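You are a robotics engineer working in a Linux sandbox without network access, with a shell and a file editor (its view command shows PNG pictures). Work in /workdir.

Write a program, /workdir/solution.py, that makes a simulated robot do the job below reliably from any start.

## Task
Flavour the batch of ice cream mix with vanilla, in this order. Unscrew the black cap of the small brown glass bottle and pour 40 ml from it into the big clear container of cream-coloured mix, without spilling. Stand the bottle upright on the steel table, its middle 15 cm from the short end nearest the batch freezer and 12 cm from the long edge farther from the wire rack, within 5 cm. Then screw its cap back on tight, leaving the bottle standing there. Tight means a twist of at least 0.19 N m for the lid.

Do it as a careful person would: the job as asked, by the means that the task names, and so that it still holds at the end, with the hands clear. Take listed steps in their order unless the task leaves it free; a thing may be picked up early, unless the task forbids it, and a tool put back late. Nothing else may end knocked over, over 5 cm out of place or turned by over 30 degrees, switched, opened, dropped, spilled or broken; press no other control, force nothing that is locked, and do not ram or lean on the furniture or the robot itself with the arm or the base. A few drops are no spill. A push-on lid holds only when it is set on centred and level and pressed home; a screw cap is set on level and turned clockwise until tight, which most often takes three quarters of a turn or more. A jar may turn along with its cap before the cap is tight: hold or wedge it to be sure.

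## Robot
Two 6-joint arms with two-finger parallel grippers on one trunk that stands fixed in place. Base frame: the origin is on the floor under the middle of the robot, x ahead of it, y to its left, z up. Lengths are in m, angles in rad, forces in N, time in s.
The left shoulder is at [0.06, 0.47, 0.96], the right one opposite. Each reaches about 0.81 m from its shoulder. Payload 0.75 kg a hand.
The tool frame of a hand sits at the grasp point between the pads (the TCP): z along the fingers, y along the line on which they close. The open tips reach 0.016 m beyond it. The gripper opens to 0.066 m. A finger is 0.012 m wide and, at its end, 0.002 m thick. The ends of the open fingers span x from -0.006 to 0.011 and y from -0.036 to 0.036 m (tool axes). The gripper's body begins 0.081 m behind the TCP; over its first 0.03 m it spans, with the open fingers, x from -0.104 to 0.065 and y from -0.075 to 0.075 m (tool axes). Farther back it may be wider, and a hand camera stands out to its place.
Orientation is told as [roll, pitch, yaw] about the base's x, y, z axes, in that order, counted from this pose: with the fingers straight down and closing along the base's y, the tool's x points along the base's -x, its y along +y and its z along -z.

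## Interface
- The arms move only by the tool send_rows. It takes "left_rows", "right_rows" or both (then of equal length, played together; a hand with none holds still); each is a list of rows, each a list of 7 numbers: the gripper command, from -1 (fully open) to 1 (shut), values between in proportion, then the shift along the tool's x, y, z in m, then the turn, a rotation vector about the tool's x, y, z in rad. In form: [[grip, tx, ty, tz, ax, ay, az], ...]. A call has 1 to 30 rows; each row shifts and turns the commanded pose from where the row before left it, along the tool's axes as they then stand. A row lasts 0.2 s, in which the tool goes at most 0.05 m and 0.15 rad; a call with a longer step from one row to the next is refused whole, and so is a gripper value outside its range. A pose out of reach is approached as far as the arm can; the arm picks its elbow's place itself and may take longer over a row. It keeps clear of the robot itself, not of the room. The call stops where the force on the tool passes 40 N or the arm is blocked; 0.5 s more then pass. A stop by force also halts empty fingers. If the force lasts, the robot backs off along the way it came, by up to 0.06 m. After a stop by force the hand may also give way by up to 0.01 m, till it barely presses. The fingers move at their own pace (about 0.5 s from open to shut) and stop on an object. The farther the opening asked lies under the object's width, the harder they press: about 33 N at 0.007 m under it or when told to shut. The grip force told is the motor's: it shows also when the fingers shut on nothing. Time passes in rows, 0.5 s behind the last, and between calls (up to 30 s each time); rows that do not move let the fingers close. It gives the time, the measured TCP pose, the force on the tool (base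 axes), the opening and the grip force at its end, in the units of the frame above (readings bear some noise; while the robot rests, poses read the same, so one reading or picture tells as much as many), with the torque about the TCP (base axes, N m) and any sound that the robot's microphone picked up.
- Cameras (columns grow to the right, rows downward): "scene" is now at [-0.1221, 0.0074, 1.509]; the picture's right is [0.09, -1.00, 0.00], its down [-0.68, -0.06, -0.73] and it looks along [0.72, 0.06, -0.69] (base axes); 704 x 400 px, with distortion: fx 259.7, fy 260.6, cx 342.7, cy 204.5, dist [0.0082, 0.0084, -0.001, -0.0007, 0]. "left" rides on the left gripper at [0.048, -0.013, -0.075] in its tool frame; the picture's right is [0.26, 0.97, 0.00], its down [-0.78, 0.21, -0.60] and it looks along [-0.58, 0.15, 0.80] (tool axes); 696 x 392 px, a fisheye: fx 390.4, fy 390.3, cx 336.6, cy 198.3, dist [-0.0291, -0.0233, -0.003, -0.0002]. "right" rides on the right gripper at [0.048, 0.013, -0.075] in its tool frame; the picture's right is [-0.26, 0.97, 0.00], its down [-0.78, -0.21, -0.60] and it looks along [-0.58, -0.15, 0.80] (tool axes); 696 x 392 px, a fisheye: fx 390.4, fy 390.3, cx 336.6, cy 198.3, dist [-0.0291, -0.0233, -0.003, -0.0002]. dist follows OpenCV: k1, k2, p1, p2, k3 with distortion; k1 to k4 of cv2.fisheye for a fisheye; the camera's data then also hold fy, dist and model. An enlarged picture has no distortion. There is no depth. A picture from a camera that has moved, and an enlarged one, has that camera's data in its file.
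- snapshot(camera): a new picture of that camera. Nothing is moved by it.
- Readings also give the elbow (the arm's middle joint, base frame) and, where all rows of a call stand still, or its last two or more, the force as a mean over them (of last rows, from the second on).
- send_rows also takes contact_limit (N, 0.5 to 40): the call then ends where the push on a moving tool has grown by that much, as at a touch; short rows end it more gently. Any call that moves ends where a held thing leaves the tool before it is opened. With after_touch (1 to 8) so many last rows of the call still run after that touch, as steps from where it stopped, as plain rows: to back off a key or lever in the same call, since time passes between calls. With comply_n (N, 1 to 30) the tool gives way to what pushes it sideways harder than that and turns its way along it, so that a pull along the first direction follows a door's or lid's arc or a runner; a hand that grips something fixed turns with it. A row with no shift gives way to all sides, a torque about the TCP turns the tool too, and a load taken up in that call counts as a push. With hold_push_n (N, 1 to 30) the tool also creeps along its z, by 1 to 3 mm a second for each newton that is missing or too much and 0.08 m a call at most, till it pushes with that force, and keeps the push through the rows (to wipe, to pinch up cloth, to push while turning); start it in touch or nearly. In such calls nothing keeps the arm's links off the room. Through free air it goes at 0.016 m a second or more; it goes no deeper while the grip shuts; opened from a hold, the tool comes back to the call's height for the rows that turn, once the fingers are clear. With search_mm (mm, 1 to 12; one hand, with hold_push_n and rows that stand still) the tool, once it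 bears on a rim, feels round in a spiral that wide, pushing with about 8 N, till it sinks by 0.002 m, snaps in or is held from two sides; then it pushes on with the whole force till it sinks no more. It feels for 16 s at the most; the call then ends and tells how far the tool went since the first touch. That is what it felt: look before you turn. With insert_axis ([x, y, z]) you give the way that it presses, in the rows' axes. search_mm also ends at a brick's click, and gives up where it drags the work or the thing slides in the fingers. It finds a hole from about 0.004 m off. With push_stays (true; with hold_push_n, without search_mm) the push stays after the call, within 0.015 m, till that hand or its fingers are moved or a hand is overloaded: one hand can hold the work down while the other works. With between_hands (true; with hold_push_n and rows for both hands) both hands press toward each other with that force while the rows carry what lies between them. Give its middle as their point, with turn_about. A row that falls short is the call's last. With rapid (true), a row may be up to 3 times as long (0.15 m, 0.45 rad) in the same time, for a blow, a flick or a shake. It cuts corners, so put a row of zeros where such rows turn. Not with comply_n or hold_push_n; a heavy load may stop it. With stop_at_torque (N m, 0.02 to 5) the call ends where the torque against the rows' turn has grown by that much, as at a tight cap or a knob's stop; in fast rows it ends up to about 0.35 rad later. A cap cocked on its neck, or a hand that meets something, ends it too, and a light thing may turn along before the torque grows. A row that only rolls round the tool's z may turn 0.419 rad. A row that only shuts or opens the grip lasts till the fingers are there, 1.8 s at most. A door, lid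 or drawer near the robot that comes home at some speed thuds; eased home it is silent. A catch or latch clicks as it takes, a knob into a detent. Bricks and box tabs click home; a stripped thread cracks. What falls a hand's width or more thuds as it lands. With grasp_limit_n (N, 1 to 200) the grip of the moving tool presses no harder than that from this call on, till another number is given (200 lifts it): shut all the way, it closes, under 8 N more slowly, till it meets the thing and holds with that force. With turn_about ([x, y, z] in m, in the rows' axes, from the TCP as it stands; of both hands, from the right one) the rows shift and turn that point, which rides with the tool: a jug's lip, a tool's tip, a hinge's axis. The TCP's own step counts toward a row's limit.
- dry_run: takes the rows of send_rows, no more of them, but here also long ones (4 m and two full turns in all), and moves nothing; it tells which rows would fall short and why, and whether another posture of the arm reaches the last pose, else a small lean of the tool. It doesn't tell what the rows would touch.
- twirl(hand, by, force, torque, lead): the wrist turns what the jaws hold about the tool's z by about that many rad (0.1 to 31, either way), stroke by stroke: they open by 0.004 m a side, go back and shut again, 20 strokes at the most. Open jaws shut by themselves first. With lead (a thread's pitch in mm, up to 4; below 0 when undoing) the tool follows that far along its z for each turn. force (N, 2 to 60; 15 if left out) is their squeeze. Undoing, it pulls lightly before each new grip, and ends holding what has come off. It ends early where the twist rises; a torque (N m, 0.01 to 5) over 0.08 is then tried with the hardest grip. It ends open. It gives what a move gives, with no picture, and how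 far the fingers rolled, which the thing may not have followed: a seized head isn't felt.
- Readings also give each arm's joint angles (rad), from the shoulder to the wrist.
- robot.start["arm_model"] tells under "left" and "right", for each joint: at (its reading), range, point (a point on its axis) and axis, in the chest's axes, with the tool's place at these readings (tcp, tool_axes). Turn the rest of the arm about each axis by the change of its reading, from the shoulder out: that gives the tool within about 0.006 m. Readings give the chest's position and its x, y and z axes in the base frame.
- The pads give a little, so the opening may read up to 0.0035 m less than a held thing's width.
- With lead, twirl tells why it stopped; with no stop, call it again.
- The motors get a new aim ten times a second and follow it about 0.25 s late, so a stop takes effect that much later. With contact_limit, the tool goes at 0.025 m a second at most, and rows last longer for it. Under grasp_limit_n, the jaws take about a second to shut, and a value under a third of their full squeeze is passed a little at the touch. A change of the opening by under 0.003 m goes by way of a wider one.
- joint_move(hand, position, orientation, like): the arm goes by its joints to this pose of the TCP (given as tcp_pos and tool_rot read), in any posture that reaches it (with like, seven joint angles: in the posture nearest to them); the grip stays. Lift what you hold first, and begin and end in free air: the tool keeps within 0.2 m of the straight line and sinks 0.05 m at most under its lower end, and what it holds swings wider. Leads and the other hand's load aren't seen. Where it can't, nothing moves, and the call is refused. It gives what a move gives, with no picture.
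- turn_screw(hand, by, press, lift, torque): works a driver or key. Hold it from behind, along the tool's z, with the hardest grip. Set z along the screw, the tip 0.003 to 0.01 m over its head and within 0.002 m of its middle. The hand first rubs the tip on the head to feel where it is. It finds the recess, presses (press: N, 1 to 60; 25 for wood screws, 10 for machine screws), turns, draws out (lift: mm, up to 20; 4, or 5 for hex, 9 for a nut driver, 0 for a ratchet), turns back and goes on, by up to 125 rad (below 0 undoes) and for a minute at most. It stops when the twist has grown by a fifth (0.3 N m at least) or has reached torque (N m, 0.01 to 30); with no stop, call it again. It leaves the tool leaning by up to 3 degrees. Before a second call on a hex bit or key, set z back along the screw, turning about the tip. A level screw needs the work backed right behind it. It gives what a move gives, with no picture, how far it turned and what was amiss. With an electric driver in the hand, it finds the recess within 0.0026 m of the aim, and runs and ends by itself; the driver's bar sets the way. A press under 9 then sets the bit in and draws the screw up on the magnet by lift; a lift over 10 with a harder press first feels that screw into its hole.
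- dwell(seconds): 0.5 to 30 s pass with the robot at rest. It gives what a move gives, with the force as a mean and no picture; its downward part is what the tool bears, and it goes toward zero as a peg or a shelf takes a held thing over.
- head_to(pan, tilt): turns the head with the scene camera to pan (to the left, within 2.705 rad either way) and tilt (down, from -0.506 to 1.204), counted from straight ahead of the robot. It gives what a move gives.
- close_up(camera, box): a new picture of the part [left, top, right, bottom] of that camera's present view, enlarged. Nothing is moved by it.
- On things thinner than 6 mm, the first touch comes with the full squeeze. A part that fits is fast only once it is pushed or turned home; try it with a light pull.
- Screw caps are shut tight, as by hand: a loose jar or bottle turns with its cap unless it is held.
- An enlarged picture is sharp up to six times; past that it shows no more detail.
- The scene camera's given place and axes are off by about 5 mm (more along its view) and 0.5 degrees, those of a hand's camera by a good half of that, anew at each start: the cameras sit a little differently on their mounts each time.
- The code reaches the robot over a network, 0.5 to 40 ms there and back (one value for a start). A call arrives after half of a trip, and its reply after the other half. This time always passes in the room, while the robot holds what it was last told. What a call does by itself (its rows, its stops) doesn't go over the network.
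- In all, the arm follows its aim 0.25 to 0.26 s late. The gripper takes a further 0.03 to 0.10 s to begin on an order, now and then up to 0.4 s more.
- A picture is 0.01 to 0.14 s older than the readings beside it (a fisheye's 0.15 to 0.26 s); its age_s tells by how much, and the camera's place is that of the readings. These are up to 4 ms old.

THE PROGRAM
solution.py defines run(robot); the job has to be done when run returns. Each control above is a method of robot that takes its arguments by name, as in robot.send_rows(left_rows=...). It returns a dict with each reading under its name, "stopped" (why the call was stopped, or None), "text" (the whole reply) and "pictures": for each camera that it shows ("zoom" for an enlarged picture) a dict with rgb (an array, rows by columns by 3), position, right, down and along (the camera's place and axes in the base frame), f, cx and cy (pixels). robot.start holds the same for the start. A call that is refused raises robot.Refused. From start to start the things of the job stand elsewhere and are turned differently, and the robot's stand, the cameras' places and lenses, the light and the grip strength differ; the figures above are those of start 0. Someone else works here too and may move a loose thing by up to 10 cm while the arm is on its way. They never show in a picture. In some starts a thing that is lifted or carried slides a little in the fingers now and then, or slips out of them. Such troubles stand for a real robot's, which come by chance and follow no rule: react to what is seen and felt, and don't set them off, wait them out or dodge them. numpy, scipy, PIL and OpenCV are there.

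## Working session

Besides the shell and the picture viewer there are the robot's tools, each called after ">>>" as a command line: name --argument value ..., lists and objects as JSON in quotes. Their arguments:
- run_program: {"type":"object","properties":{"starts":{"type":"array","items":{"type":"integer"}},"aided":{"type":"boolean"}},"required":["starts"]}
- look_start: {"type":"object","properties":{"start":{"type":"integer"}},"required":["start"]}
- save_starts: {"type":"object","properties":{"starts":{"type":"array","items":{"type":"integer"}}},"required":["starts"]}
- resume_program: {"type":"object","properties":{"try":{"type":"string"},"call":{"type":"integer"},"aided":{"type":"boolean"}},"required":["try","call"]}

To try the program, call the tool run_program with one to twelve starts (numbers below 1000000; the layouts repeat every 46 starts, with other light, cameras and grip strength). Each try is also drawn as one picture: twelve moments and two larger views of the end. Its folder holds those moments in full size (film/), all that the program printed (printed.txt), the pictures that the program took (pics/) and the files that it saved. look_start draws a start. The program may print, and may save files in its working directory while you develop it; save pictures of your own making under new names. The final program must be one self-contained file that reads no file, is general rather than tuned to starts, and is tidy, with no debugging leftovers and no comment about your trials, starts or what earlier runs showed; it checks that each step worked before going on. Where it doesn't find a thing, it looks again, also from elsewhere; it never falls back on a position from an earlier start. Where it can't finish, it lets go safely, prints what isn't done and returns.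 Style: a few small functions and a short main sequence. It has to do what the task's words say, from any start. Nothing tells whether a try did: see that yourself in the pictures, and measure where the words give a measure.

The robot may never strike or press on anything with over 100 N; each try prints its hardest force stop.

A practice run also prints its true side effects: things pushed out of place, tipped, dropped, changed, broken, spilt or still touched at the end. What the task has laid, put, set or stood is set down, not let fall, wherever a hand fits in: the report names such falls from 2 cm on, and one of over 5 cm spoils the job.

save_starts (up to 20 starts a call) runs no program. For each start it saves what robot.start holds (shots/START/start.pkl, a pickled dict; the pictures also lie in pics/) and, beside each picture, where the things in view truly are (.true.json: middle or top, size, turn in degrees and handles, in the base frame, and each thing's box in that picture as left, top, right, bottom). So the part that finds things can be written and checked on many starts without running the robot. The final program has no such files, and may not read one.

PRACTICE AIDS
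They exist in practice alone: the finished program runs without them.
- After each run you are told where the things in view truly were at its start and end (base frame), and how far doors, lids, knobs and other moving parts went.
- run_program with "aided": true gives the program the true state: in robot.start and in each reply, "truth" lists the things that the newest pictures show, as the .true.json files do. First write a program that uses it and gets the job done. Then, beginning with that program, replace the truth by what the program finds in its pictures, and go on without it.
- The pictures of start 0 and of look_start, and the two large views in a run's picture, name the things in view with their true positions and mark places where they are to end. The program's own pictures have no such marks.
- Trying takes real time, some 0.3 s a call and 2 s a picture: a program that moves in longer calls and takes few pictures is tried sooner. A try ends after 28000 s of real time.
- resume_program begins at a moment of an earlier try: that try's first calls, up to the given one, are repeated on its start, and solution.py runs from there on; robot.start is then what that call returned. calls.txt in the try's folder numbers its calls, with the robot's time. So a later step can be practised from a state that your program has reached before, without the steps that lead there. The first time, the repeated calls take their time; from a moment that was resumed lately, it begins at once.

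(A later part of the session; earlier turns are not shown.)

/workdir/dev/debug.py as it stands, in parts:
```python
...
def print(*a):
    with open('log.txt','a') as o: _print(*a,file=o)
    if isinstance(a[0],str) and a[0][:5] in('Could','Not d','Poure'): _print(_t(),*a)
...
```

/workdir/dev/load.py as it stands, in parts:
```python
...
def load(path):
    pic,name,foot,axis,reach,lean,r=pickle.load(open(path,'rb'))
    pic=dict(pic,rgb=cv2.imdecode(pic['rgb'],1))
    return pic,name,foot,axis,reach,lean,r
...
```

```bash
cd /workdir; ls runs/037_start77 | head -80; cat runs/037_start77/printed.txt; grep -n -i "stop" runs/037_start77/log.txt | grep -v None | head; tail -90 runs/037_start77/log.txt | cut -c1-220; cat dev/build.py; cat dev/debug.py
```

```text
calls.txt
f001_spot.jpg
f001_spot.pkl
f002_close_in.jpg
f002_close_in.pkl
f003_close_in.jpg
f003_close_in.pkl
f004_close_in.jpg
f004_close_in.pkl
f005_look_at_load.jpg
f005_look_at_load.pkl
f006_spot.jpg
f006_spot.pkl
f007_fit_from_above.jpg
f007_fit_from_above.pkl
f008_fit_from_above.jpg
f008_fit_from_above.pkl
f009_fit_from_above.jpg
f009_fit_from_above.pkl
f010_fit_from_above.jpg
f010_fit_from_above.pkl
f011_fit_from_above.jpg
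f011_fit_from_above.pkl
f012_fit_from_above.jpg
f012_fit_from_above.pkl
f013_close_in.jpg
f013_close_in.pkl
f014_close_in.jpg
f014_close_in.pkl
f015_close_in.jpg
f015_close_in.pkl
f016_spot.jpg
f016_spot.pkl
f017_spot.jpg
f017_spot.pkl
f018_spot.jpg
f018_spot.pkl
f019_close_in.jpg
f019_close_in.pkl
f020_close_in.jpg
f020_close_in.pkl
f021_close_in.jpg
f021_close_in.pkl
f022_look_at_load.jpg
f022_look_at_load.pkl
f023_look_at_load.jpg
f023_look_at_load.pkl
f024_look_at_load.jpg
f024_look_at_load.pkl
f025_look_at_load.jpg
f025_look_at_load.pkl
f026_look_at_load.jpg
f026_look_at_load.pkl
f027_look_at_load.jpg
f027_look_at_load.pkl
f028_look_at_load.jpg
f028_look_at_load.pkl
f029_look_at_load.jpg
f029_look_at_load.pkl
f030_look_at_load.jpg
f030_look_at_load.pkl
f031_look_at_load.jpg
f031_look_at_load.pkl
f032_look_at_load.jpg
f032_look_at_load.pkl
f033_look_at_load.jpg
f033_look_at_load.pkl
f034_spot.jpg
f034_spot.pkl
f035_spot.jpg
f035_spot.pkl
f036_spot.jpg
f036_spot.pkl
f037_spot.jpg
f037_spot.pkl
f038_spot.jpg
f038_spot.pkl
f039_spot.jpg
f039_spot.pkl
f040_spot.jpg
after one hand T [np.float64(-0.05), np.float64(-0.07), np.float64(-0.07), np.float64(-0.2), np.float64(-0.19), np.float64(-0.29), np.float64(-0.3), np.float64(-0.26), np.float64(-0.25), np.float64(-0.25), np.float64(-0.31), np.float64(-0.22), np.float64(-0.24), np.float64(-0.28), np.float64(-0.19), np.float64(-0.22), np.float64(-0.22), np.float64(-0.2), np.float64(-0.25), np.float64(-0.22), np.float64(-0.23), np.float64(-0.19), np.float64(-0.24), np.float64(-0.19), np.float64(-0.21), np.float64(-0.23), np.float64(-0.18), np.float64(-0.19), np.float64(-0.18), np.float64(-0.17), np.float64(-0.16), np.float64(-0.15), np.float64(-0.16), np.float64(-0.17), np.float64(-0.22), np.float64(-0.19)] 
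  turn [0.002, 0.002, 0.002, 0.003, 0.003, 0.006, 0.009, 0.011, 0.019, 0.021, 0.03, 0.031, 0.031, 0.037, 0.048, 0.048, 0.049, 0.059, 0.059, 0.059, 0.071, 0.071, 0.073, 0.082, 0.084, 0.084, 0.095, 0.095, 0.105, 0.108, 0.11, 0.116, 0.121, 0.126, 0.126, 0.131]
after two hands T [np.float64(-0.02), np.float64(0.0), np.float64(-0.09), np.float64(-0.09), np.float64(-0.27), np.float64(-0.21), np.float64(-0.26), np.float64(-0.34), np.float64(-0.33), np.float64(-0.39), np.float64(-0.42), np.float64(-0.36), np.float64(-0.38), np.float64(-0.41), np.float64(-0.35), np.float64(-0.4), np.float64(-0.38), np.float64(-0.43), np.float64(-0.44), np.float64(-0.39), np.float64(-0.38), np.float64(-0.34), np.float64(-0.34), np.float64(-0.43), np.float64(-0.38), np.float64(-0.4), np.float64(-0.39), np.float64(-0.42), np.float64(-0.39), np.float64(-0.37), np.float64(-0.43), np.float64(-0.37), np.float64(-0.42), np.float64(-0.4), np.float64(-0.41), np.float64(-0.45)] 
  turn [0.0, 0.0, -0.0, 0.002, 0.004, 0.004, 0.004, 0.007, 0.007, 0.007, 0.015, 0.015, 0.021, 0.023, 0.025, 0.033, 0.034, 0.034, 0.045, 0.046, 0.055, 0.056, 0.056, 0.064, 0.064, 0.073, 0.074, 0.074, 0.083, 0.085, 0.095, 0.095, 0.095, 0.104, 0.106, 0.116]
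[617.9 #502] Poured 40 ml; the bottle stands at its place, its cap tight.
376:[411.8 #318]   STOPPED send_rows stopped in row 1 (right hand): the force on the tool passed its limit at 40 N (the readings are from after the stop); the commanded pose is now the measured one
481:[559.5 #443]   STOPPED send_rows stopped in row 8 (right hand): the torque grew by the amount asked; the commanded pose is now the measured one
[450.8 #349]   fit 65 look_at_load capped q 0.59 foot [0.089, 0.0031, 0.0082] d mm [-3.0, 3.1, 10.3] axis [-0.984, -0.037, -0.172]
[450.8 #349]   fit 66 look_at_load capped q 0.49 foot [0.104, 0.0161, -0.0116] d mm [-8.0, 16.1, -9.6] axis [-0.992, -0.124, -0.017]
[462.0 #350]   settle r [0.343, -0.232, 0.999] err [3.4, 0.3, -0.5] [-0.4, -0.2, 0.4] q [0.29, -0.16, 0.0, 2.55, -1.18, -0.92, 0.67] F16 w53.6 (1)
      down [0.344, -0.2304, 0.9975] lag 1.2485 F [1.7 1.1 5.6]
      down [0.3403, -0.2305, 0.9907] lag 1.2485 F [0.7 1.7 2.4]
      down [0.3425, -0.2309, 0.9869] lag 1.2475 F [0.9 0.8 5.5]
      down [0.3421, -0.2306, 0.9825] lag 1.2480 F [1.9 0.5 4.9]
      down [0.3427, -0.231, 0.982] lag 1.2521 F [0.4 1.4 9.2]
      down [0.343, -0.2309, 0.9819] lag 1.2560 F [ 1.2 -2.7  7.3]
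[470.8 #357]   touch_down r True at [0.3427, -0.2311, 0.9819] (7)
[471.9 #358]   set_grip r -1.0 w 0.0660 F 0 (1)
[474.3 #359]   settle r [0.324, -0.267, 0.987] err [1.7, 1.0, 7.6] [1.1, -0.5, -0.5] q [0.14, -0.23, 0.0, 2.66, -1.27, -1.03, 0.68] F14 w66.0 (1)
[476.0 #360]   settle r [0.296, -0.329, 1.004] err [0.3, 0.3, 1.3] [0.3, -0.4, 0.1] q [-0.22, -0.37, 0.0, 2.71, -1.61, -1.27, 0.81] F14 w66.0 (1)
[478.9 #361]   swing r [0.411, -0.55, 1.34] err [8.2, -2.2, -14.2] [0.3, 1.9, -0.2] q [-0.22, -0.52, 0.0, 1.66, -0.01, 0.67, 0.0] F10 w66.0 (1)
[480.2 #362]   swing r [0.404, -0.364, 1.34] err [8.0, 0.0, -12.9] [-0.6, 1.8, -0.2] q [0.29, -0.52, 0.0, 1.66, 0.01, 0.68, -0.01] F4 w66.0 (1)
        TRUE vanilla [0.336, -0.235, 0.957] yaw 107.0 tilt 0
        TRUE clear m [0.627, -0.294, 1.032] yaw -14.0 tilt 0
        TRUE lid [0.336, -0.235, 1.021] yaw -70.0 tilt 0
[480.2 #363]   find_container 1.97 [0.635, -0.291, 0.89]
        TRUE vanilla [0.336, -0.235, 0.957] yaw 107.0 tilt 0
        TRUE clear m [0.627, -0.294, 1.032] yaw -14.0 tilt 0
        TRUE lid [0.336, -0.235, 1.021] yaw -70.0 tilt 0
[480.2 #365]   fit 67 spot capped q 0.74 foot [0.3439, -0.2326, 0.89] d mm [1.9, -2.6, -0.0] axis [-0.001, -0.001, 1.0]
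[480.2 #365]   label_bearing 19 (yaw 109)
[480.2 #365]   free_turns [-2.7, 2.8]
[480.2 #365] GRIP_TOP 
[483.0 #366]   swing r [0.336, -0.239, 1.34] err [6.8, 2.5, -12.0] [-1.1, 1.4, -0.3] q [0.69, -0.52, 0.0, 1.66, 0.01, 0.68, -0.01] F6 w66.0 (1)
[485.7 #367]   swing r [0.29, -0.278, 1.164] err [-0.1, -0.3, -3.7] [-0.4, 0.5, 0.5] q [0.7, -0.14, 0.0, 1.39, 0.0, 1.9, 2.69] F18 w66.0 (1)
[486.6 #368]   swing r [0.344, -0.233, 1.114] err [-2.6, -2.8, -4.5] [-0.9, 1.0, 0.1] q [0.7, 0.05, 0.0, 1.34, 0.0, 1.77, 2.7] F17 w66.0 (1)
[487.6 #369]   settle r [0.344, -0.233, 1.092] err [0.9, 1.6, -1.3] [0.0, 0.0, -0.0] q [0.7, 0.05, 0.0, 1.41, 0.0, 1.68, 2.7] F20 w66.0 (1)
[488.6 #371]   fit 68 fit_from_above shoulder q 0.71 foot [0.3338, -0.2321, 0.8899] d mm [-10.1, 0.5, -0.0] axis [0.0, -0.0, 1.0]
[488.6 #371]   fit 69 fit_from_above part q 0.77 foot [0.3341, -0.2328, 0.8912] d mm [0.3, -0.6, 1.2] axis [0.0, -0.001, 1.0]
[488.6 #371]   fit 70 fit_from_above part q 0.82 foot [0.3338, -0.2303, 0.891] d mm [0.5, 0.7, 1.0] axis [0.002, -0.021, 1.0]
[491.2 #372]   settle r [0.334, -0.234, 1.053] err [-0.8, 0.3, 1.8] [0.5, 0.3, 1.1] q [0.7, -0.0, 0.0, 1.59, 0.03, 1.54, 2.66] F18 w66.0 (1)
[492.3 #374]   fit 71 fit_from_above shoulder q 0.65 foot [0.3341, -0.2306, 0.8907] d mm [0.4, -0.4, -0.3] axis [0.002, -0.022, 1.0]
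[492.3 #374]   fit 72 fit_from_above part q 0.80 foot [0.3341, -0.2307, 0.891] d mm [-0.0, -0.1, 0.3] axis [0.002, -0.021, 1.0]
[492.3 #374]   fit 73 fit_from_above part q 0.80 foot [0.3342, -0.2306, 0.8909] d mm [0.1, -0.2, 0.2] axis [0.001, -0.022, 1.0]
[498.5 #378]   settle r [0.334, -0.234, 1.033] err [0.9, -0.5, -1.3] [0.1, 0.1, -0.0] q [0.7, 0.0, 0.0, 1.66, 0.02, 1.46, 2.68] F7 w66.0 (4)
[499.8 #379]   set_grip r 1.0 w 0.0272 F 33 (1)
[499.8 #379] HOLD_BOTTLE left
[501.5 #380]   swing l [0.195, 0.136, 1.34] err [3.9, -6.7, -8.0] [1.3, 0.5, 0.6] q [1.19, -0.52, 0.0, 1.65, -0.01, 0.68, 0.01] F10 w66.0 (1)
[503.2 #381]   swing l [0.275, -0.063, 1.101] err [-0.6, -0.6, -2.1] [0.4, 0.2, -0.1] q [1.19, 0.14, 0.0, 1.8, -0.01, -0.15, 0.01] F7 w66.0 (1)
[505.3 #382]   settle l [0.305, -0.136, 0.984] err [1.7, 0.6, -3.5] [0.4, -0.1, -0.0] q [1.18, 0.54, 0.0, 1.6, -0.01, -0.36, 0.0] F17 w66.0 (1)
[506.3 #384]   fit 74 close_in capped q 0.87 foot [0.3241, -0.2455, 0.9037] d mm [-19.8, -12.9, 13.8] axis [-0.023, 0.017, 1.0]
[508.6 #385]   settle l [0.303, -0.192, 0.986] err [0.6, 0.9, -1.6] [0.3, 0.4, 0.4] q [1.22, 0.7, 0.0, 1.32, 0.02, -0.25, -0.04] F23 w66.0 (1)
[509.7 #387]   fit 75 close_in capped q 0.78 foot [0.3252, -0.2467, 0.902] d mm [1.1, -1.2, -1.7] axis [-0.026, 0.04, 0.999]
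[511.6 #388]   settle l [0.316, -0.223, 0.978] err [-0.8, -0.1, -0.1] [0.2, 0.1, -0.1] q [1.22, 0.83, 0.0, 1.1, -0.01, -0.2, -0.0] F26 w66.0 (1)
[512.6 #390]   fit 76 close_in capped q 0.82 foot [0.3246, -0.2449, 0.8999] d mm [-0.6, 1.8, -2.1] axis [-0.027, 0.04, 0.999]
[520.5 #397]   settle l [0.321, -0.237, 0.973] err [-0.1, 0.3, 0.4] [0.1, 0.2, 0.1] q [1.22, 0.9, 0.0, 0.99, 0.0, -0.15, -0.01] F8 w66.0 (7)
[522.2 #398]   set_grip l 1.0 w 0.0576 F 34 (1)
[523.1 #399]   free_turns [-2.7, 2.8]
[524.3 #400]   set_grip r -0.3 w 0.0432 F 0 (1)
[526.5 #401]   twist -2.70 -> turn -0.01 z 1.0351 T -0.07 Fz -4 w 0.0432 
[526.5 #401]   settle r [0.336, -0.235, 1.035] err [0.4, 0.2, 0.3] [0.0, 0.0, 0.0] q [0.7, 0.0, 0.0, 1.66, 0.02, 1.46, -0.0] F4 w43.2 (0)
[527.6 #402]   set_grip r 1.0 w 0.0272 F 33 (1)
[555.3 #439]   twist -0.50 -> turn 0.63 z 1.0362 T -0.02 Fz 2 w 0.0272 
[556.5 #440]   set_grip r -0.3 w 0.0424 F 0 (1)
[558.4 #441]   twist -2.16 -> turn 2.79 z 1.0363 T 0.00 Fz 2 w 0.0424 
[558.4 #441]   settle r [0.334, -0.234, 1.036] err [0.4, -0.5, 0.1] [0.0, 0.0, 0.0] q [0.7, -0.01, 0.0, 1.66, 0.02, 1.46, -2.8] F6 w42.4 (0)
[559.5 #442]   set_grip r 1.0 w 0.0272 F 33 (1)
[559.5 #442] TIGHTEN  
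[559.5 #443]   STOPPED send_rows stopped in row 8 (right hand): the torque grew by the amount asked; the commanded pose is now the measured one
[561.8 #443]   twist 5.50 -> turn 1.98 z 1.0363 T -0.37 Fz 0 w 0.0272 True
[562.6 #444]   twist 0.03 -> turn 1.98 z 1.0362 T -0.02 Fz 0 w 0.0272 
[563.4 #445]   twist 0.03 -> turn 1.97 z 1.0362 T 0.33 Fz 0 w 0.0272 
[564.1 #446]   twist 0.03 -> turn 1.95 z 1.0361 T 0.41 Fz 2 w 0.0272 
[564.8 #447]   twist 0.03 -> turn 1.91 z 1.0360 T 0.42 Fz 2 w 0.0272 
[565.6 #448]   twist 0.03 -> turn 1.89 z 1.0358 T 0.39 Fz 1 w 0.0272 
[566.3 #449]   twist 0.03 -> turn 1.86 z 1.0356 T 0.49 Fz 0 w 0.0272 
[567.0 #450]   twist 0.03 -> turn 1.84 z 1.0355 T 0.59 Fz 0 w 0.0272 
[567.0 #450]   withstands 0.49 (7)
[567.0 #450]   tighten 0.82 (8)
[568.2 #451]   set_grip r -0.3 w 0.0432 F 0 (1)
[569.9 #452]   twist 1.80 -> turn 0.01 z 1.0357 T 0.02 Fz -2 w 0.0432 
[569.9 #452]   settle r [0.335, -0.235, 1.036] err [0.4, -0.1, 0.2] [0.0, 0.0, 0.0] q [0.7, -0.0, 0.0, 1.66, 0.02, 1.46, -0.02] F2 w43.2 (0)
[571.0 #453]   set_grip r 1.0 w 0.0272 F 33 (1)
[597.4 #489] LET_GO
[599.5 #491]   set_grip r -1.0 w 0.0660 F 0 (1)
[601.3 #492]   settle r [0.335, -0.235, 1.114] err [-2.2, -3.6, 9.5] [0.5, -1.4, -0.4] q [0.71, 0.0, 0.0, 1.36, -0.01, 1.76, -0.13] F19 w66.0 (1)
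[602.3 #493]   swing r [0.288, -0.275, 1.204] err [5.5, 4.4, -12.9] [-1.5, 1.5, -0.3] q [0.71, -0.06, 0.0, 1.19, -0.0, 2.05, -0.13] F9 w66.0 (1)
[604.6 #494]   swing r [0.333, -0.236, 1.34] err [5.5, 5.2, -8.9] [-1.3, 1.1, 0.3] q [0.71, -0.52, 0.0, 1.65, 0.0, 0.68, -0.01] F16 w66.0 (1)
[605.8 #495]   swing r [0.404, -0.364, 1.34] err [6.2, 4.1, -8.6] [-0.6, 1.6, 0.4] q [0.3, -0.52, 0.0, 1.65, 0.0, 0.68, -0.01] F12 w66.0 (1)
[606.7 #496]   set_grip r -1.0 w 0.0660 F 0 (1)
[607.9 #497]   set_grip l -1.0 w 0.0660 F 0 (1)
[610.2 #498]   settle l [0.307, -0.199, 0.977] err [-0.3, -1.4, -6.1] [0.4, 0.2, 0.0] q [1.22, 0.75, 0.0, 1.27, 0.03, -0.28, -0.04] F27 w66.0 (1)
[613.1 #499]   settle l [0.256, -0.061, 1.003] err [-1.8, -0.8, 5.2] [-0.9, -0.3, -0.3] q [1.22, 0.28, 0.0, 2.0, 0.0, -0.55, -0.02] F18 w66.0 (1)
[615.2 #500]   swing l [0.183, 0.132, 1.34] err [3.4, -8.4, -14.7] [1.8, 0.4, 0.4] q [1.23, -0.52, 0.0, 1.67, -0.02, 0.67, 0.02] F9 w66.0 (1)
[617.0 #501]   swing l [0.404, 0.364, 1.34] err [-0.5, -1.9, -6.6] [0.3, 0.9, -0.3] q [0.3, -0.55, 0.0, 1.66, 0.0, 0.68, -0.0] F15 w66.0 (1)
[617.9 #502]   set_grip l -1.0 w 0.0660 F 0 (1)
Poured 40 ml; the bottle stands at its place, its cap tight.
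import glob,sys
parts=sorted(glob.glob('/workdir/src/[a-z]*.py'), key=lambda p:p.split('/')[-1].replace('_','0',1))
def source(): return ''.join(open(p).read() for p in parts)
if __name__=='__main__':
    s=source()
    for extra in sys.argv[1:]: s+='\n\n'+open(f'/workdir/dev/{extra}.py').read()
    open('/workdir/solution.py','w').write(s); print([p.split('/')[-1] for p in parts], s.count('\n'),'lines')
import pickle as _pk, sys as _sys
_n=[0]; _R={}
_print=print
def print(*a):
    with open('log.txt','a') as o: _print(*a,file=o)
    if isinstance(a[0],str) and a[0][:5] in('Could','Not d','Poure'): _print(_t(),*a)
def _f(v,n=3): return np.round(np.asarray(v,float),n).tolist()
def _t(): return '[%5.1f #%d]'%(_R['job'].readings['t'] if 'job' in _R else 0,_R.get('calls',0))
_fit=fit
def fit(pic,shape,foot,axis,reach,lean=.06,**kw):
    r=_fit(pic,shape,foot,axis,reach,lean,**kw); _n[0]+=1
    name={id(CAP):'cap',id(OPEN_BOTTLE):'open',id(CAPPED_BOTTLE):'capped',id(NECK):'neck',id(SHOULDER):'shoulder'}.get(id(shape),shape)
    who=_sys._getframe(1).f_code.co_name
    if who=='look': who=_sys._getframe(2).f_code.co_name
    print(_t(),'  fit',_n[0],who,name if isinstance(name,str) else 'part','q %.2f'%r[2],'foot',_f(r[0],4),'d mm',_f((r[0]-foot)*1e3,1),'axis',_f(r[1]))
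    if name=='neck' and who=='set_cap':
        arm=_R['job'].worker; p,A=arm.pose(); T=_R.get('truth',{})
        d=p+A@arm.load.foot-r[0]; h=d@r[1]; est=(d-h*r[1])@A
        tr=(np.array(T['lid']['centre'])-T['vanilla extract bottle']['centre']) if 'lid' in T and 'vanilla extract bottle' in T else np.zeros(3)*np.nan
        print(_t(),'  AIM',arm.side,'est',_f(est[:2]*1e3,1),'h %.1f'%(h*1e3),'true',_f((tr*[1,1,0]@A)[:2]*1e3,1),'h %.1f'%((T.get('lid',{}).get('centre',[0,0,0])[2]-.8975)*1e3))
    im=np.ascontiguousarray(pic['rgb'][:,:,::-1]); im=(255*(im/255.)**.6).astype(np.uint8)
    for u,v in outline(pic,shape,r[0],r[1],6)[1]: cv2.circle(im,(int(round(u)),int(round(v))),1,(0,255,0),-1)
    cv2.imwrite('f%03d_%s.jpg'%(_n[0],who),im)
    _pk.dump((dict(pic,rgb=cv2.imencode('.png',pic['rgb'])[1]),name,foot,axis,reach,lean,r),open('f%03d_%s.pkl'%(_n[0],who),'wb'))
    return r
def _wrap(name,show):
    f=globals()[name]
    def g(*a,**k):
        r=f(*a,**k); print(_t(),' ',name,show(r,*a)); return r
    globals()[name]=g
_wrap('liquid_surface',lambda r,*a:'level %.4f up %s clear %.2f vol %.1f'%(r[0],_f(r[1]),r[2],contents(r[0])))
_wrap('label_bearing',lambda r,*a:'%.0f (yaw %.0f)'%(np.degrees(r),np.degrees(wrap(r+np.pi/2))))
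for _name in ('find_container','find_bottle','find_cap'): _wrap(_name,lambda r,*a:'%.2f %s'%(r[0],r[1] if r[1] is None else _f(r[1])))
_wrap('find_table',lambda r,*a:'%.2f goal %s'%(r[0],_f(r[1].point(*GOAL_ON_TABLE))))
_wrap('twist',lambda r,arm,angle,*a:'%.2f -> turn %.2f z %.4f T %.2f Fz %.0f w %.4f %s'%(angle,hand_turn(arm),arm.pose()[0][2],arm.read('wrist_torque')[2],arm.read('contact_force')[2],arm.read('grip_width'),r or ''))
_wrap('free_turns',lambda r,*a:_f(r,2))
def _meth(cls,name,show=None,enter=False):
    f=getattr(cls,name)
    def g(s,*a,**k):
        if cls is Job: _R['job']=s
        if enter: print(_t(),name.upper(),*[x.side if isinstance(x,Arm) else _f(x) if isinstance(x,np.ndarray) else '' for x in a])
        c=_R.get('calls',0); r=f(s,*a,**k)
        if show: print(_t(),' ',name,show(r,s,*a),'(%d)'%(_R.get('calls',0)-c))
        return r
    setattr(cls,name,g)
def _err(r,s,pose,*a):
    e=difference(pose,s.pose()); return '%s %s err %s %s q %s F%d w%.1f'%(s.side[0],_f(pose[0]),_f(e[:3]*1e3,1),_f(np.degrees(e[3:]),1),_f(s.read('joint angles'),2),np.linalg.norm(s.read('contact_force')),s.width*1e3)
_meth(Arm,'settle',_err); _meth(Arm,'swing',_err)
_meth(Arm,'set_grip',lambda r,s,g:'%s %.1f w %.4f F %.0f'%(s.side[0],g,r,s.read('gripper_force')))
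_meth(Arm,'touch_down',lambda r,s,*a:'%s %s at %s'%(s.side[0],r,_f(s.pose()[0],4)))
for _name in [n for n in vars(Job) if n in 'survey unscrew pour stand screw_on let_go hold_bottle lift_bottle stand_bottle grip_top lay_cap take_cap set_cap tighten dose recover check'.split()]: _meth(Job,_name,enter=True)
_meth(Job,'tip',lambda r,s,t:'aim %.1f reached %.1f poured before %.1f lag %.2f'%(np.degrees(t),np.degrees(r),s.poured,np.degrees(s.lag)))
_wrap('wears_cap',lambda r,*a:r)
_nudge=Arm.nudge
def nudge(s,*a,**k):
    r=_nudge(s,*a,**k)
    if _sys._getframe(1).f_code.co_name=='touch_down': print('      down',_f(s.pose()[0],4),'lag %.4f'%(s.pose()[0]-s.ordered)[2],'F',s.read('contact_force'))
    return r
Arm.nudge=nudge
_meth(Job,'tighten',lambda r,s,*a:'%.2f'%r); _meth(Job,'withstands',lambda r,s,*a:r); _meth(Job,'tighten_alone',lambda r,s,*a:'%.2f'%r,True); _meth(Arm,'press',lambda r,s,f:'%.0f total %.0f at %s F %s'%(f,s.push,_f(s.pose()[0],4),s.read('contact_force')))
_meth(Job,'cap_comes_off',lambda r,s:r)
_meth(Job,'cap_place',lambda r,s:_f(r))
class _Spy:
    def __init__(s,robot): s._r=robot
    def __getattr__(s,name):
        f=getattr(s._r,name)
        if name in('start','Refused'): return f
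        def g(*a,**k):
            _R['calls']=_R.get('calls',0)+1
            if _R['calls']>850: raise RuntimeError('call budget')
            try: r=f(*a,**k)
            except s._r.Refused as e:
                print(_t(),'  REFUSED',name,e); raise
            if r.get('stopped'): print(_t(),'  STOPPED',name,r['stopped'])
            for key in r:
                if 'sound' in key or 'hear' in key:
                    if r[key]: print(_t(),'  SOUND',r[key])
            if 'truth' in r: _R['truth']={t['name']:t for t in r['truth']}
            if k.get('camera')=='scene' and name=='snapshot':
                for t in r.get('truth',[]):
                    if t['name'] in('lid','vanilla extract bottle','clear mix container') and t['centre'][2]<1.45 and not(t['name']=='lid' and t['centre'][2]==1.183):
                        print('        TRUE',t['name'][:7],t['centre'],'yaw',t['yaw'],'tilt',t['tilt'])
            return r
        return g
_run=run
def run(robot): _run(_Spy(robot))
```

```bash
cd /workdir; sed -n 340,425p runs/037_start77/log.txt | cut -c1-220; cat dev/x_break.py
```

```text
[372.2 #286]   press 6 total 42 at [0.4056, -0.3692, 1.034] F [ 6.  -1.4 33.7] (1)
[374.5 #287]   twist 1.85 -> turn -2.55 z 1.0332 T 0.07 Fz 25 w 0.0268 
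[375.2 #288]   twist 0.03 -> turn -2.59 z 1.0331 T 0.09 Fz 30 w 0.0268 
[375.9 #289]   twist 0.03 -> turn -2.62 z 1.0330 T 0.09 Fz 27 w 0.0268 
[376.7 #290]   twist 0.03 -> turn -2.64 z 1.0330 T 0.03 Fz 26 w 0.0268 
[377.4 #291]   twist 0.03 -> turn -2.68 z 1.0329 T 0.05 Fz 31 w 0.0268 
[378.1 #292]   twist 0.03 -> turn -2.70 z 1.0329 T 0.08 Fz 30 w 0.0268 
[378.1 #292]   withstands 0.08 (5)
[380.1 #293]   press -42 total 0 at [0.4055, -0.3687, 1.0333] F [-8.  -2.6 -0.7] (1)
[381.2 #294]   set_grip r -0.3 w 0.0428 F 0 (1)
[382.9 #295]   twist -2.02 -> turn -0.71 z 1.0319 T 0.01 Fz -7 w 0.0428 
[382.9 #295]   settle r [0.406, -0.369, 1.033] err [-0.1, 1.0, -1.4] [0.0, 0.0, 0.0] q [0.28, 0.01, 0.0, 1.65, 0.02, 1.49, 0.7] F14 w42.8 (0)
[384.1 #296]   set_grip r 1.0 w 0.0272 F 33 (1)
[386.0 #297]   press 23 total 23 at [0.4056, -0.368, 1.0316] F [-4.5 -0.9 13. ] (1)
[387.9 #298]   press 15 total 38 at [0.4056, -0.3686, 1.0311] F [ 7.   2.3 32. ] (1)
[389.9 #299]   press 1 total 39 at [0.4053, -0.3688, 1.031] F [-1.5 -1.6 25. ] (1)
[392.0 #300]   twist 1.85 -> turn -2.54 z 1.0298 T 0.06 Fz 28 w 0.0272 
[392.8 #301]   twist 0.03 -> turn -2.57 z 1.0297 T 0.08 Fz 22 w 0.0272 
[393.5 #302]   twist 0.03 -> turn -2.60 z 1.0297 T 0.07 Fz 28 w 0.0272 
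[394.2 #303]   twist 0.03 -> turn -2.63 z 1.0296 T 0.09 Fz 30 w 0.0272 
[394.9 #304]   twist 0.03 -> turn -2.65 z 1.0295 T 0.09 Fz 31 w 0.0272 
[395.7 #305]   twist 0.03 -> turn -2.68 z 1.0296 T 0.06 Fz 21 w 0.0272 
[395.7 #305]   withstands 0.08 (5)
[397.6 #306]   press -39 total 0 at [0.4054, -0.3682, 1.0299] F [-6.9 -3.8 -0.1] (1)
[398.7 #307]   set_grip r -0.3 w 0.0424 F 0 (1)
[400.5 #308]   twist -2.00 -> turn -0.71 z 1.0301 T -0.02 Fz -7 w 0.0424 
[400.5 #308]   settle r [0.405, -0.368, 1.03] err [0.3, 0.2, 0.2] [0.0, 0.0, 0.0] q [0.28, 0.01, 0.0, 1.66, 0.02, 1.48, 0.69] F13 w42.4 (0)
[401.6 #309]   set_grip r 1.0 w 0.0268 F 33 (1)
[403.6 #310]   press 24 total 24 at [0.4057, -0.3682, 1.0297] F [ 0.3  0.7 17. ] (1)
[405.6 #311]   press 12 total 36 at [0.4056, -0.3682, 1.0296] F [-1.3 -2.1 22. ] (1)
[407.5 #312]   press 8 total 45 at [0.4055, -0.3683, 1.0295] F [ 1.6  0.2 31.1] (1)
[408.9 #313]   twist 0.99 -> turn -1.67 z 1.0290 T 0.23 Fz 35 w 0.0268 
[409.6 #314]   twist 0.03 -> turn -1.70 z 1.0290 T 0.22 Fz 30 w 0.0268 
[410.3 #315]   twist 0.03 -> turn -1.73 z 1.0290 T 0.23 Fz 31 w 0.0268 
[411.1 #316]   twist 0.03 -> turn -1.76 z 1.0289 T 0.24 Fz 30 w 0.0268 
[411.8 #317]   twist 0.03 -> turn -1.79 z 1.0289 T 0.24 Fz 32 w 0.0268 
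[411.8 #318]   STOPPED send_rows stopped in row 1 (right hand): the force on the tool passed its limit at 40 N (the readings are from after the stop); the commanded pose is now the measured one
[412.8 #318]   twist 0.03 -> turn -1.82 z 1.0294 T -0.06 Fz 0 w 0.0268 True
[412.8 #318]   withstands 0.24 (5)
[414.7 #319]   press -0 total 0 at [0.4048, -0.3666, 1.0296] F [-1.3  0.2  0.2] (1)
[414.7 #319]   tighten_alone 5.13 (36)
[414.7 #319] LET_GO
[416.9 #321]   set_grip r -1.0 w 0.0660 F 0 (1)
[418.6 #322]   settle r [0.405, -0.367, 1.114] err [-0.5, -1.6, 5.1] [-0.3, -0.5, -0.5] q [0.29, 0.01, 0.0, 1.36, -0.01, 1.76, 1.82] F14 w66.0 (1)
[419.7 #323]   swing r [0.347, -0.384, 1.204] err [6.7, 2.0, -13.1] [-0.6, 2.2, -0.2] q [0.29, -0.05, 0.0, 1.18, 0.0, 2.05, 1.82] F9 w66.0 (1)
[421.9 #324]   swing r [0.405, -0.367, 1.34] err [7.3, 1.9, -8.5] [-0.3, 1.7, -0.1] q [0.29, -0.52, 0.0, 1.65, 0.0, 0.68, 0.0] F15 w66.0 (1)
[422.9 #325]   set_grip r -1.0 w 0.0660 F 0 (1)
[423.8 #326]   set_grip l -1.0 w 0.0660 F 0 (1)
[424.8 #327]   set_grip l -1.0 w 0.0660 F 0 (1)
        TRUE vanilla [0.405, -0.368, 0.957] yaw 89.0 tilt 0
        TRUE clear m [0.627, -0.294, 1.032] yaw -14.0 tilt 0
        TRUE lid [0.405, -0.368, 1.021] yaw -88.0 tilt 0
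[424.8 #328]   find_container 1.99 [0.635, -0.291, 0.89]
        TRUE vanilla [0.405, -0.368, 0.957] yaw 89.0 tilt 0
        TRUE clear m [0.627, -0.294, 1.032] yaw -14.0 tilt 0
        TRUE lid [0.405, -0.368, 1.021] yaw -88.0 tilt 0
[424.8 #330]   fit 53 spot capped q 0.78 foot [0.4136, -0.366, 0.89] d mm [-1.4, 0.9, -0.0] axis [-0.001, -0.001, 1.0]
[424.8 #330] LIFT_BOTTLE right
[424.8 #330] HOLD_BOTTLE right
[429.2 #331]   swing r [0.334, -0.434, 1.084] err [2.3, -1.3, -3.5] [-0.1, 0.6, -0.3] q [-0.62, -0.59, 0.0, 2.57, -1.69, -1.27, 1.22] F13 w66.0 (1)
[432.0 #333]   settle r [0.334, -0.434, 0.984] err [0.3, -0.4, 2.9] [0.4, 0.1, -0.4] q [-0.63, -0.29, 0.0, 2.77, -1.51, -1.26, 0.68] F14 w66.0 (2)
[433.1 #335]   fit 54 close_in capped q 0.97 foot [0.4125, -0.3721, 0.8974] d mm [-1.1, -6.1, 7.4] axis [-0.03, 0.009, 1.0]
[435.6 #336]   settle r [0.368, -0.408, 0.98] err [-0.2, -0.2, 1.0] [0.2, 0.2, -0.0] q [-0.4, -0.18, 0.0, 2.72, -1.3, -1.16, 0.57] F11 w66.0 (1)
[436.6 #338]   fit 55 close_in capped q 0.98 foot [0.4117, -0.3722, 0.8957] d mm [-0.8, -0.2, -1.7] axis [-0.036, 0.003, 0.999]
[438.5 #339]   settle r [0.393, -0.386, 0.972] err [0.3, -1.1, 0.2] [-0.1, 0.1, -0.2] q [-0.25, -0.09, 0.0, 2.67, -1.13, -1.1, 0.48] F12 w66.0 (1)
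[439.6 #341]   fit 56 close_in capped q 0.92 foot [0.4099, -0.374, 0.8943] d mm [-1.8, -1.7, -1.3] axis [-0.026, 0.013, 1.0]
[441.9 #342]   settle r [0.41, -0.371, 0.966] err [-0.2, 0.3, 0.3] [-0.3, -0.2, 0.1] q [-0.15, -0.03, 0.0, 2.62, -1.06, -1.05, 0.45] F12 w66.0 (1)
[443.1 #343]   set_grip r 1.0 w 0.0544 F 33 (1)
[446.0 #345]   settle r [0.411, -0.37, 0.991] err [-2.9, 1.2, -7.8] [0.3, 1.5, 0.5] q [-0.15, -0.11, 0.0, 2.61, -1.13, -1.01, 0.58] F15 w54.0 (1)
[446.0 #345] STAND_BOTTLE right [0.342, -0.23, 0.89]
[448.0 #346]   settle r [0.373, -0.305, 0.994] err [0.7, -0.7, -0.7] [-0.1, -0.5, -0.3] q [0.01, -0.14, 0.0, 2.61, -1.2, -1.04, 0.6] F14 w54.0 (1)
[449.7 #347]   settle r [0.341, -0.236, 0.994] err [-3.4, -1.3, -1.5] [-1.2, -0.6, -0.0] q [0.28, -0.16, 0.0, 2.61, -1.12, -0.96, 0.58] F13 w53.6 (1)
[450.8 #349]   fit 57 look_at_load capped q 0.55 foot [0.0806, 0.0006, 0.0124] d mm [10.2, 0.6, 0.5] axis [-0.976, -0.004, -0.217]
[450.8 #349]   fit 58 look_at_load capped q 0.80 foot [0.0875, -0.0001, 0.0139] d mm [19.6, -0.1, -12.5] axis [-0.97, 0.003, -0.245]
[450.8 #349]   fit 59 look_at_load capped q 0.69 foot [0.0847, 0.0014, 0.02] d mm [0.3, 1.4, -13.6] axis [-0.958, -0.01, -0.287]
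[450.8 #349]   fit 60 look_at_load capped q 0.57 foot [0.0994, 0.0005, 0.0191] d mm [-3.3, 0.5, -22.4] axis [-0.968, -0.002, -0.251]
[450.8 #349]   fit 61 look_at_load capped q 0.79 foot [0.0873, -0.0003, 0.0137] d mm [14.9, -0.3, 1.3] axis [-0.971, 0.005, -0.241]
[450.8 #349]   fit 62 look_at_load capped q 0.80 foot [0.0875, -0.0001, 0.0139] d mm [-2.5, -0.1, -2.3] axis [-0.97, 0.003, -0.244]
[450.8 #349]   fit 63 look_at_load capped q 0.60 foot [0.101, -0.0003, 0.017] d mm [-8.5, -0.3, -3.3] axis [-0.971, 0.005, -0.241]
[450.8 #349]   fit 64 look_at_load capped q 0.54 foot [0.0852, 0.0002, -0.0025] d mm [11.2, 0.2, -0.2] axis [-1.0, -0.004, 0.021]
[450.8 #349]   fit 65 look_at_load capped q 0.59 foot [0.089, 0.0031, 0.0082] d mm [-3.0, 3.1, 10.3] axis [-0.984, -0.037, -0.172]
[450.8 #349]   fit 66 look_at_load capped q 0.49 foot [0.104, 0.0161, -0.0116] d mm [-8.0, 16.1, -9.6] axis [-0.992, -0.124, -0.017]
[462.0 #350]   settle r [0.343, -0.232, 0.999] err [3.4, 0.3, -0.5] [-0.4, -0.2, 0.4] q [0.29, -0.16, 0.0, 2.55, -1.18, -0.92, 0.67] F16 w53.6 (1)
      down [0.344, -0.2304, 0.9975] lag 1.2485 F [1.7 1.1 5.6]
      down [0.3403, -0.2305, 0.9907] lag 1.2485 F [0.7 1.7 2.4]
      down [0.3425, -0.2309, 0.9869] lag 1.2475 F [0.9 0.8 5.5]
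def _undo(job,label):
    arm=job.worker; T=[];Q=[]
    q0=hand_turn(arm)
    for i in range(36):
        arm.send([[0,0,0,0,0,-.004]]); T.append(arm.read('wrist_torque')[2]); Q.append(hand_turn(arm)-q0)
    _print(label,'T',T,'\n  turn',_f(Q))
def _check(s):
    s.grip_and_turn(s.label_error(s.make_handy())*0); s.hold_bottle(s.helper)
    first,last=free_turns(s.worker,s.bottle,s.container)
    regrip(s.worker,0.0); _undo(s,'after one hand')
    twist(s.worker,-.5); regrip(s.worker,last); s.tighten(last,first); regrip(s.worker,0.0); _undo(s,'after two hands')
    s.let_go()
Job.check=_check
```

```bash
cd /workdir; cat /tmp/goal.py; cat dev/load.py; python3 - <<'E'
import pickle,numpy as np
L=pickle.load(open('dev/layouts.pkl','rb'))
np.set_printoptions(precision=3,suppress=True,linewidth=200)
for k in (L if isinstance(L,dict) else range(len(L))): print(k,L[k])
E
```

```text
exec(open('/workdir/dev/load.py').read())
L=pickle.load(open('/workdir/dev/layouts.pkl','rb'))
for k in sorted(L)[int(sys.argv[1])::2]:
    corner,axes,b,c,yaw=L[k]; pic=pickle.load(open(f'/workdir/shots/{k}/start.pkl','rb'))['pictures']['scene']
    sc,cc=find_container(pic,None); s,t=find_table(pic,cc); sb,bb=find_bottle(pic,t,CAPPED_BOTTLE)
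    g=Table(corner,axes).point(*GOAL_ON_TABLE); e=t.point(*GOAL_ON_TABLE)
    print('%2d'%k,'cont %.2f table %.2f bottle %.2f'%(sc,s,sb),'goal',g[:2].round(3),'err',((e-g)[:2]*1e3).round(),'in table axes',((e-g)@axes.T*1e3).round(),'bottle err',((bb-b)[:2]*1e3).round(),'dyaw %.1f'%np.degrees(wrap(bearing(t.axes[0])-bearing(axes[0]))),'d',apart(g,np.array([[.06,-.47,0],[.06,.47,0]])).round(2),flush=True)
import sys,pickle,glob,os
sys.path.insert(0,'/workdir/dev')
import build
exec(build.source())
SH={'cap':CAP,'open':OPEN_BOTTLE,'capped':CAPPED_BOTTLE,'neck':NECK,'shoulder':SHOULDER}
def load(path):
    pic,name,foot,axis,reach,lean,r=pickle.load(open(path,'rb'))
    pic=dict(pic,rgb=cv2.imdecode(pic['rgb'],1))
    return pic,name,foot,axis,reach,lean,r
def f(run,n): return glob.glob('/workdir/runs/%s*/f%03d_*.pkl'%(run,n))[0]
def gam(rgb,g=.55): return (255*(np.ascontiguousarray(rgb[:,:,::-1])/255.)**g).astype(np.uint8)
0 (array([ 0.227, -0.252,  0.89 ]), array([[0., 1., 0.],
       [1., 0., 0.]]), array([0.321, 0.051, 0.89 ]), array([ 0.545, -0.095,  0.89 ]), -145.0)
1 (array([ 0.231, -0.356,  0.89 ]), array([[0., 1., 0.],
       [1., 0., 0.]]), array([ 0.32 , -0.126,  0.89 ]), array([ 0.563, -0.253,  0.89 ]), -124.0)
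2 (array([ 0.285, -0.35 ,  0.89 ]), array([[0., 1., 0.],
       [1., 0., 0.]]), array([0.341, 0.038, 0.89 ]), array([ 0.568, -0.102,  0.89 ]), -92.0)
3 (array([ 0.228, -0.346,  0.89 ]), array([[0., 1., 0.],
       [1., 0., 0.]]), array([ 0.292, -0.087,  0.89 ]), array([ 0.577, -0.121,  0.89 ]), -60.0)
4 (array([ 0.223, -0.101,  0.89 ]), array([[-0.017,  1.   ,  0.   ],
       [ 1.   ,  0.017,  0.   ]]), array([0.3  , 0.229, 0.89 ]), array([0.572, 0.122, 0.89 ]), -139.0)
5 (array([ 0.227, -0.085,  0.89 ]), array([[ 0.695,  0.719,  0.   ],
       [ 0.719, -0.695,  0.   ]]), array([0.491, 0.037, 0.89 ]), array([ 0.633, -0.23 ,  0.89 ]), -3.0)
6 (array([ 0.229, -0.11 ,  0.89 ]), array([[-0.017,  1.   ,  0.   ],
       [ 1.   ,  0.017,  0.   ]]), array([0.404, 0.088, 0.89 ]), array([0.569, 0.136, 0.89 ]), 174.0)
7 (array([ 0.223, -0.099,  0.89 ]), array([[0., 1., 0.],
       [1., 0., 0.]]), array([0.292, 0.114, 0.89 ]), array([0.583, 0.162, 0.89 ]), 11.0)
8 (array([ 0.226, -0.344,  0.89 ]), array([[0., 1., 0.],
       [1., 0., 0.]]), array([ 0.362, -0.08 ,  0.89 ]), array([ 0.583, -0.132,  0.89 ]), 112.0)
9 (array([ 0.231, -0.1  ,  0.89 ]), array([[0., 1., 0.],
       [1., 0., 0.]]), array([0.376, 0.058, 0.89 ]), array([0.593, 0.157, 0.89 ]), 1.0)
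10 (array([ 0.225, -0.095,  0.89 ]), array([[0., 1., 0.],
       [1., 0., 0.]]), array([0.272, 0.191, 0.89 ]), array([0.577, 0.143, 0.89 ]), -57.0)
11 (array([ 0.228, -0.4  ,  0.89 ]), array([[0., 1., 0.],
       [1., 0., 0.]]), array([ 0.28 , -0.031,  0.89 ]), array([ 0.564, -0.188,  0.89 ]), -74.0)
12 (array([ 0.238, -0.104,  0.89 ]), array([[-0.017,  1.   ,  0.   ],
       [ 1.   ,  0.017,  0.   ]]), array([0.298, 0.185, 0.89 ]), array([0.58 , 0.168, 0.89 ]), -5.0)
13 (array([ 0.231, -0.095,  0.89 ]), array([[ 0.695,  0.719,  0.   ],
       [ 0.719, -0.695,  0.   ]]), array([0.567, 0.132, 0.89 ]), array([ 0.629, -0.188,  0.89 ]), 35.0)
14 (array([ 0.226, -0.099,  0.89 ]), array([[0., 1., 0.],
       [1., 0., 0.]]), array([0.274, 0.233, 0.89 ]), array([0.557, 0.175, 0.89 ]), -84.0)
15 (array([ 0.245, -0.354,  0.89 ]), array([[0., 1., 0.],
       [1., 0., 0.]]), array([ 0.332, -0.116,  0.89 ]), array([ 0.582, -0.209,  0.89 ]), -67.0)
16 (array([ 0.284, -0.316,  0.89 ]), array([[0., 1., 0.],
       [1., 0., 0.]]), array([ 0.316, -0.06 ,  0.89 ]), array([ 0.582, -0.219,  0.89 ]), 66.0)
17 (array([ 0.227, -0.303,  0.89 ]), array([[0., 1., 0.],
       [1., 0., 0.]]), array([0.38 , 0.068, 0.89 ]), array([ 0.577, -0.174,  0.89 ]), -79.0)
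18 (array([ 0.238, -0.099,  0.89 ]), array([[ 0.682,  0.731,  0.   ],
       [ 0.731, -0.682,  0.   ]]), array([0.485, 0.028, 0.89 ]), array([ 0.632, -0.211,  0.89 ]), 144.0)
19 (array([ 0.222, -0.343,  0.89 ]), array([[0., 1., 0.],
       [1., 0., 0.]]), array([ 0.328, -0.174,  0.89 ]), array([ 0.57 , -0.126,  0.89 ]), -153.0)
20 (array([ 0.231, -0.405,  0.89 ]), array([[0., 1., 0.],
       [1., 0., 0.]]), array([ 0.285, -0.062,  0.89 ]), array([ 0.595, -0.176,  0.89 ]), 27.0)
21 (array([ 0.278, -0.048,  0.89 ]), array([[0., 1., 0.],
       [1., 0., 0.]]), array([0.317, 0.157, 0.89 ]), array([0.625, 0.192, 0.89 ]), 81.0)
22 (array([ 0.235, -0.1  ,  0.89 ]), array([[ 0.695,  0.719,  0.   ],
       [ 0.719, -0.695,  0.   ]]), array([0.458, 0.02 , 0.89 ]), array([ 0.6  , -0.207,  0.89 ]), 129.0)
23 (array([0.225, 0.014, 0.89 ]), array([[0., 1., 0.],
       [1., 0., 0.]]), array([0.274, 0.168, 0.89 ]), array([0.595, 0.228, 0.89 ]), 134.0)
24 (array([ 0.238, -0.309,  0.89 ]), array([[-0.017,  1.   ,  0.   ],
       [ 1.   ,  0.017,  0.   ]]), array([ 0.302, -0.052,  0.89 ]), array([ 0.555, -0.156,  0.89 ]), 58.0)
25 (array([ 0.231, -0.092,  0.89 ]), array([[-0.017,  1.   ,  0.   ],
       [ 1.   ,  0.017,  0.   ]]), array([0.293, 0.202, 0.89 ]), array([0.57 , 0.165, 0.89 ]), -20.0)
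26 (array([ 0.227, -0.396,  0.89 ]), array([[0., 1., 0.],
       [1., 0., 0.]]), array([ 0.379, -0.046,  0.89 ]), array([ 0.58 , -0.143,  0.89 ]), 160.0)
27 (array([ 0.237, -0.348,  0.89 ]), array([[0., 1., 0.],
       [1., 0., 0.]]), array([ 0.324, -0.007,  0.89 ]), array([ 0.608, -0.251,  0.89 ]), -13.0)
28 (array([ 0.231, -0.096,  0.89 ]), array([[-0.017,  1.   ,  0.   ],
       [ 1.   ,  0.017,  0.   ]]), array([0.357, 0.1  , 0.89 ]), array([0.569, 0.16 , 0.89 ]), -173.0)
29 (array([ 0.222, -0.303,  0.89 ]), array([[0., 1., 0.],
       [1., 0., 0.]]), array([0.309, 0.12 , 0.89 ]), array([ 0.573, -0.123,  0.89 ]), 165.0)
30 (array([ 0.232, -0.399,  0.89 ]), array([[0., 1., 0.],
       [1., 0., 0.]]), array([0.336, 0.001, 0.89 ]), array([ 0.578, -0.163,  0.89 ]), 73.0)
31 (array([ 0.284, -0.557,  0.89 ]), array([[-0.017,  1.   ,  0.   ],
       [ 1.   ,  0.017,  0.   ]]), array([ 0.374, -0.185,  0.89 ]), array([ 0.627, -0.294,  0.89 ]), 5.0)
32 (array([ 0.225, -0.098,  0.89 ]), array([[0., 1., 0.],
       [1., 0., 0.]]), array([0.325, 0.228, 0.89 ]), array([0.56 , 0.144, 0.89 ]), 142.0)
33 (array([ 0.247, -0.083,  0.89 ]), array([[ 0.707,  0.707,  0.   ],
       [ 0.707, -0.707,  0.   ]]), array([0.496, 0.082, 0.89 ]), array([ 0.619, -0.209,  0.89 ]), 95.0)
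```

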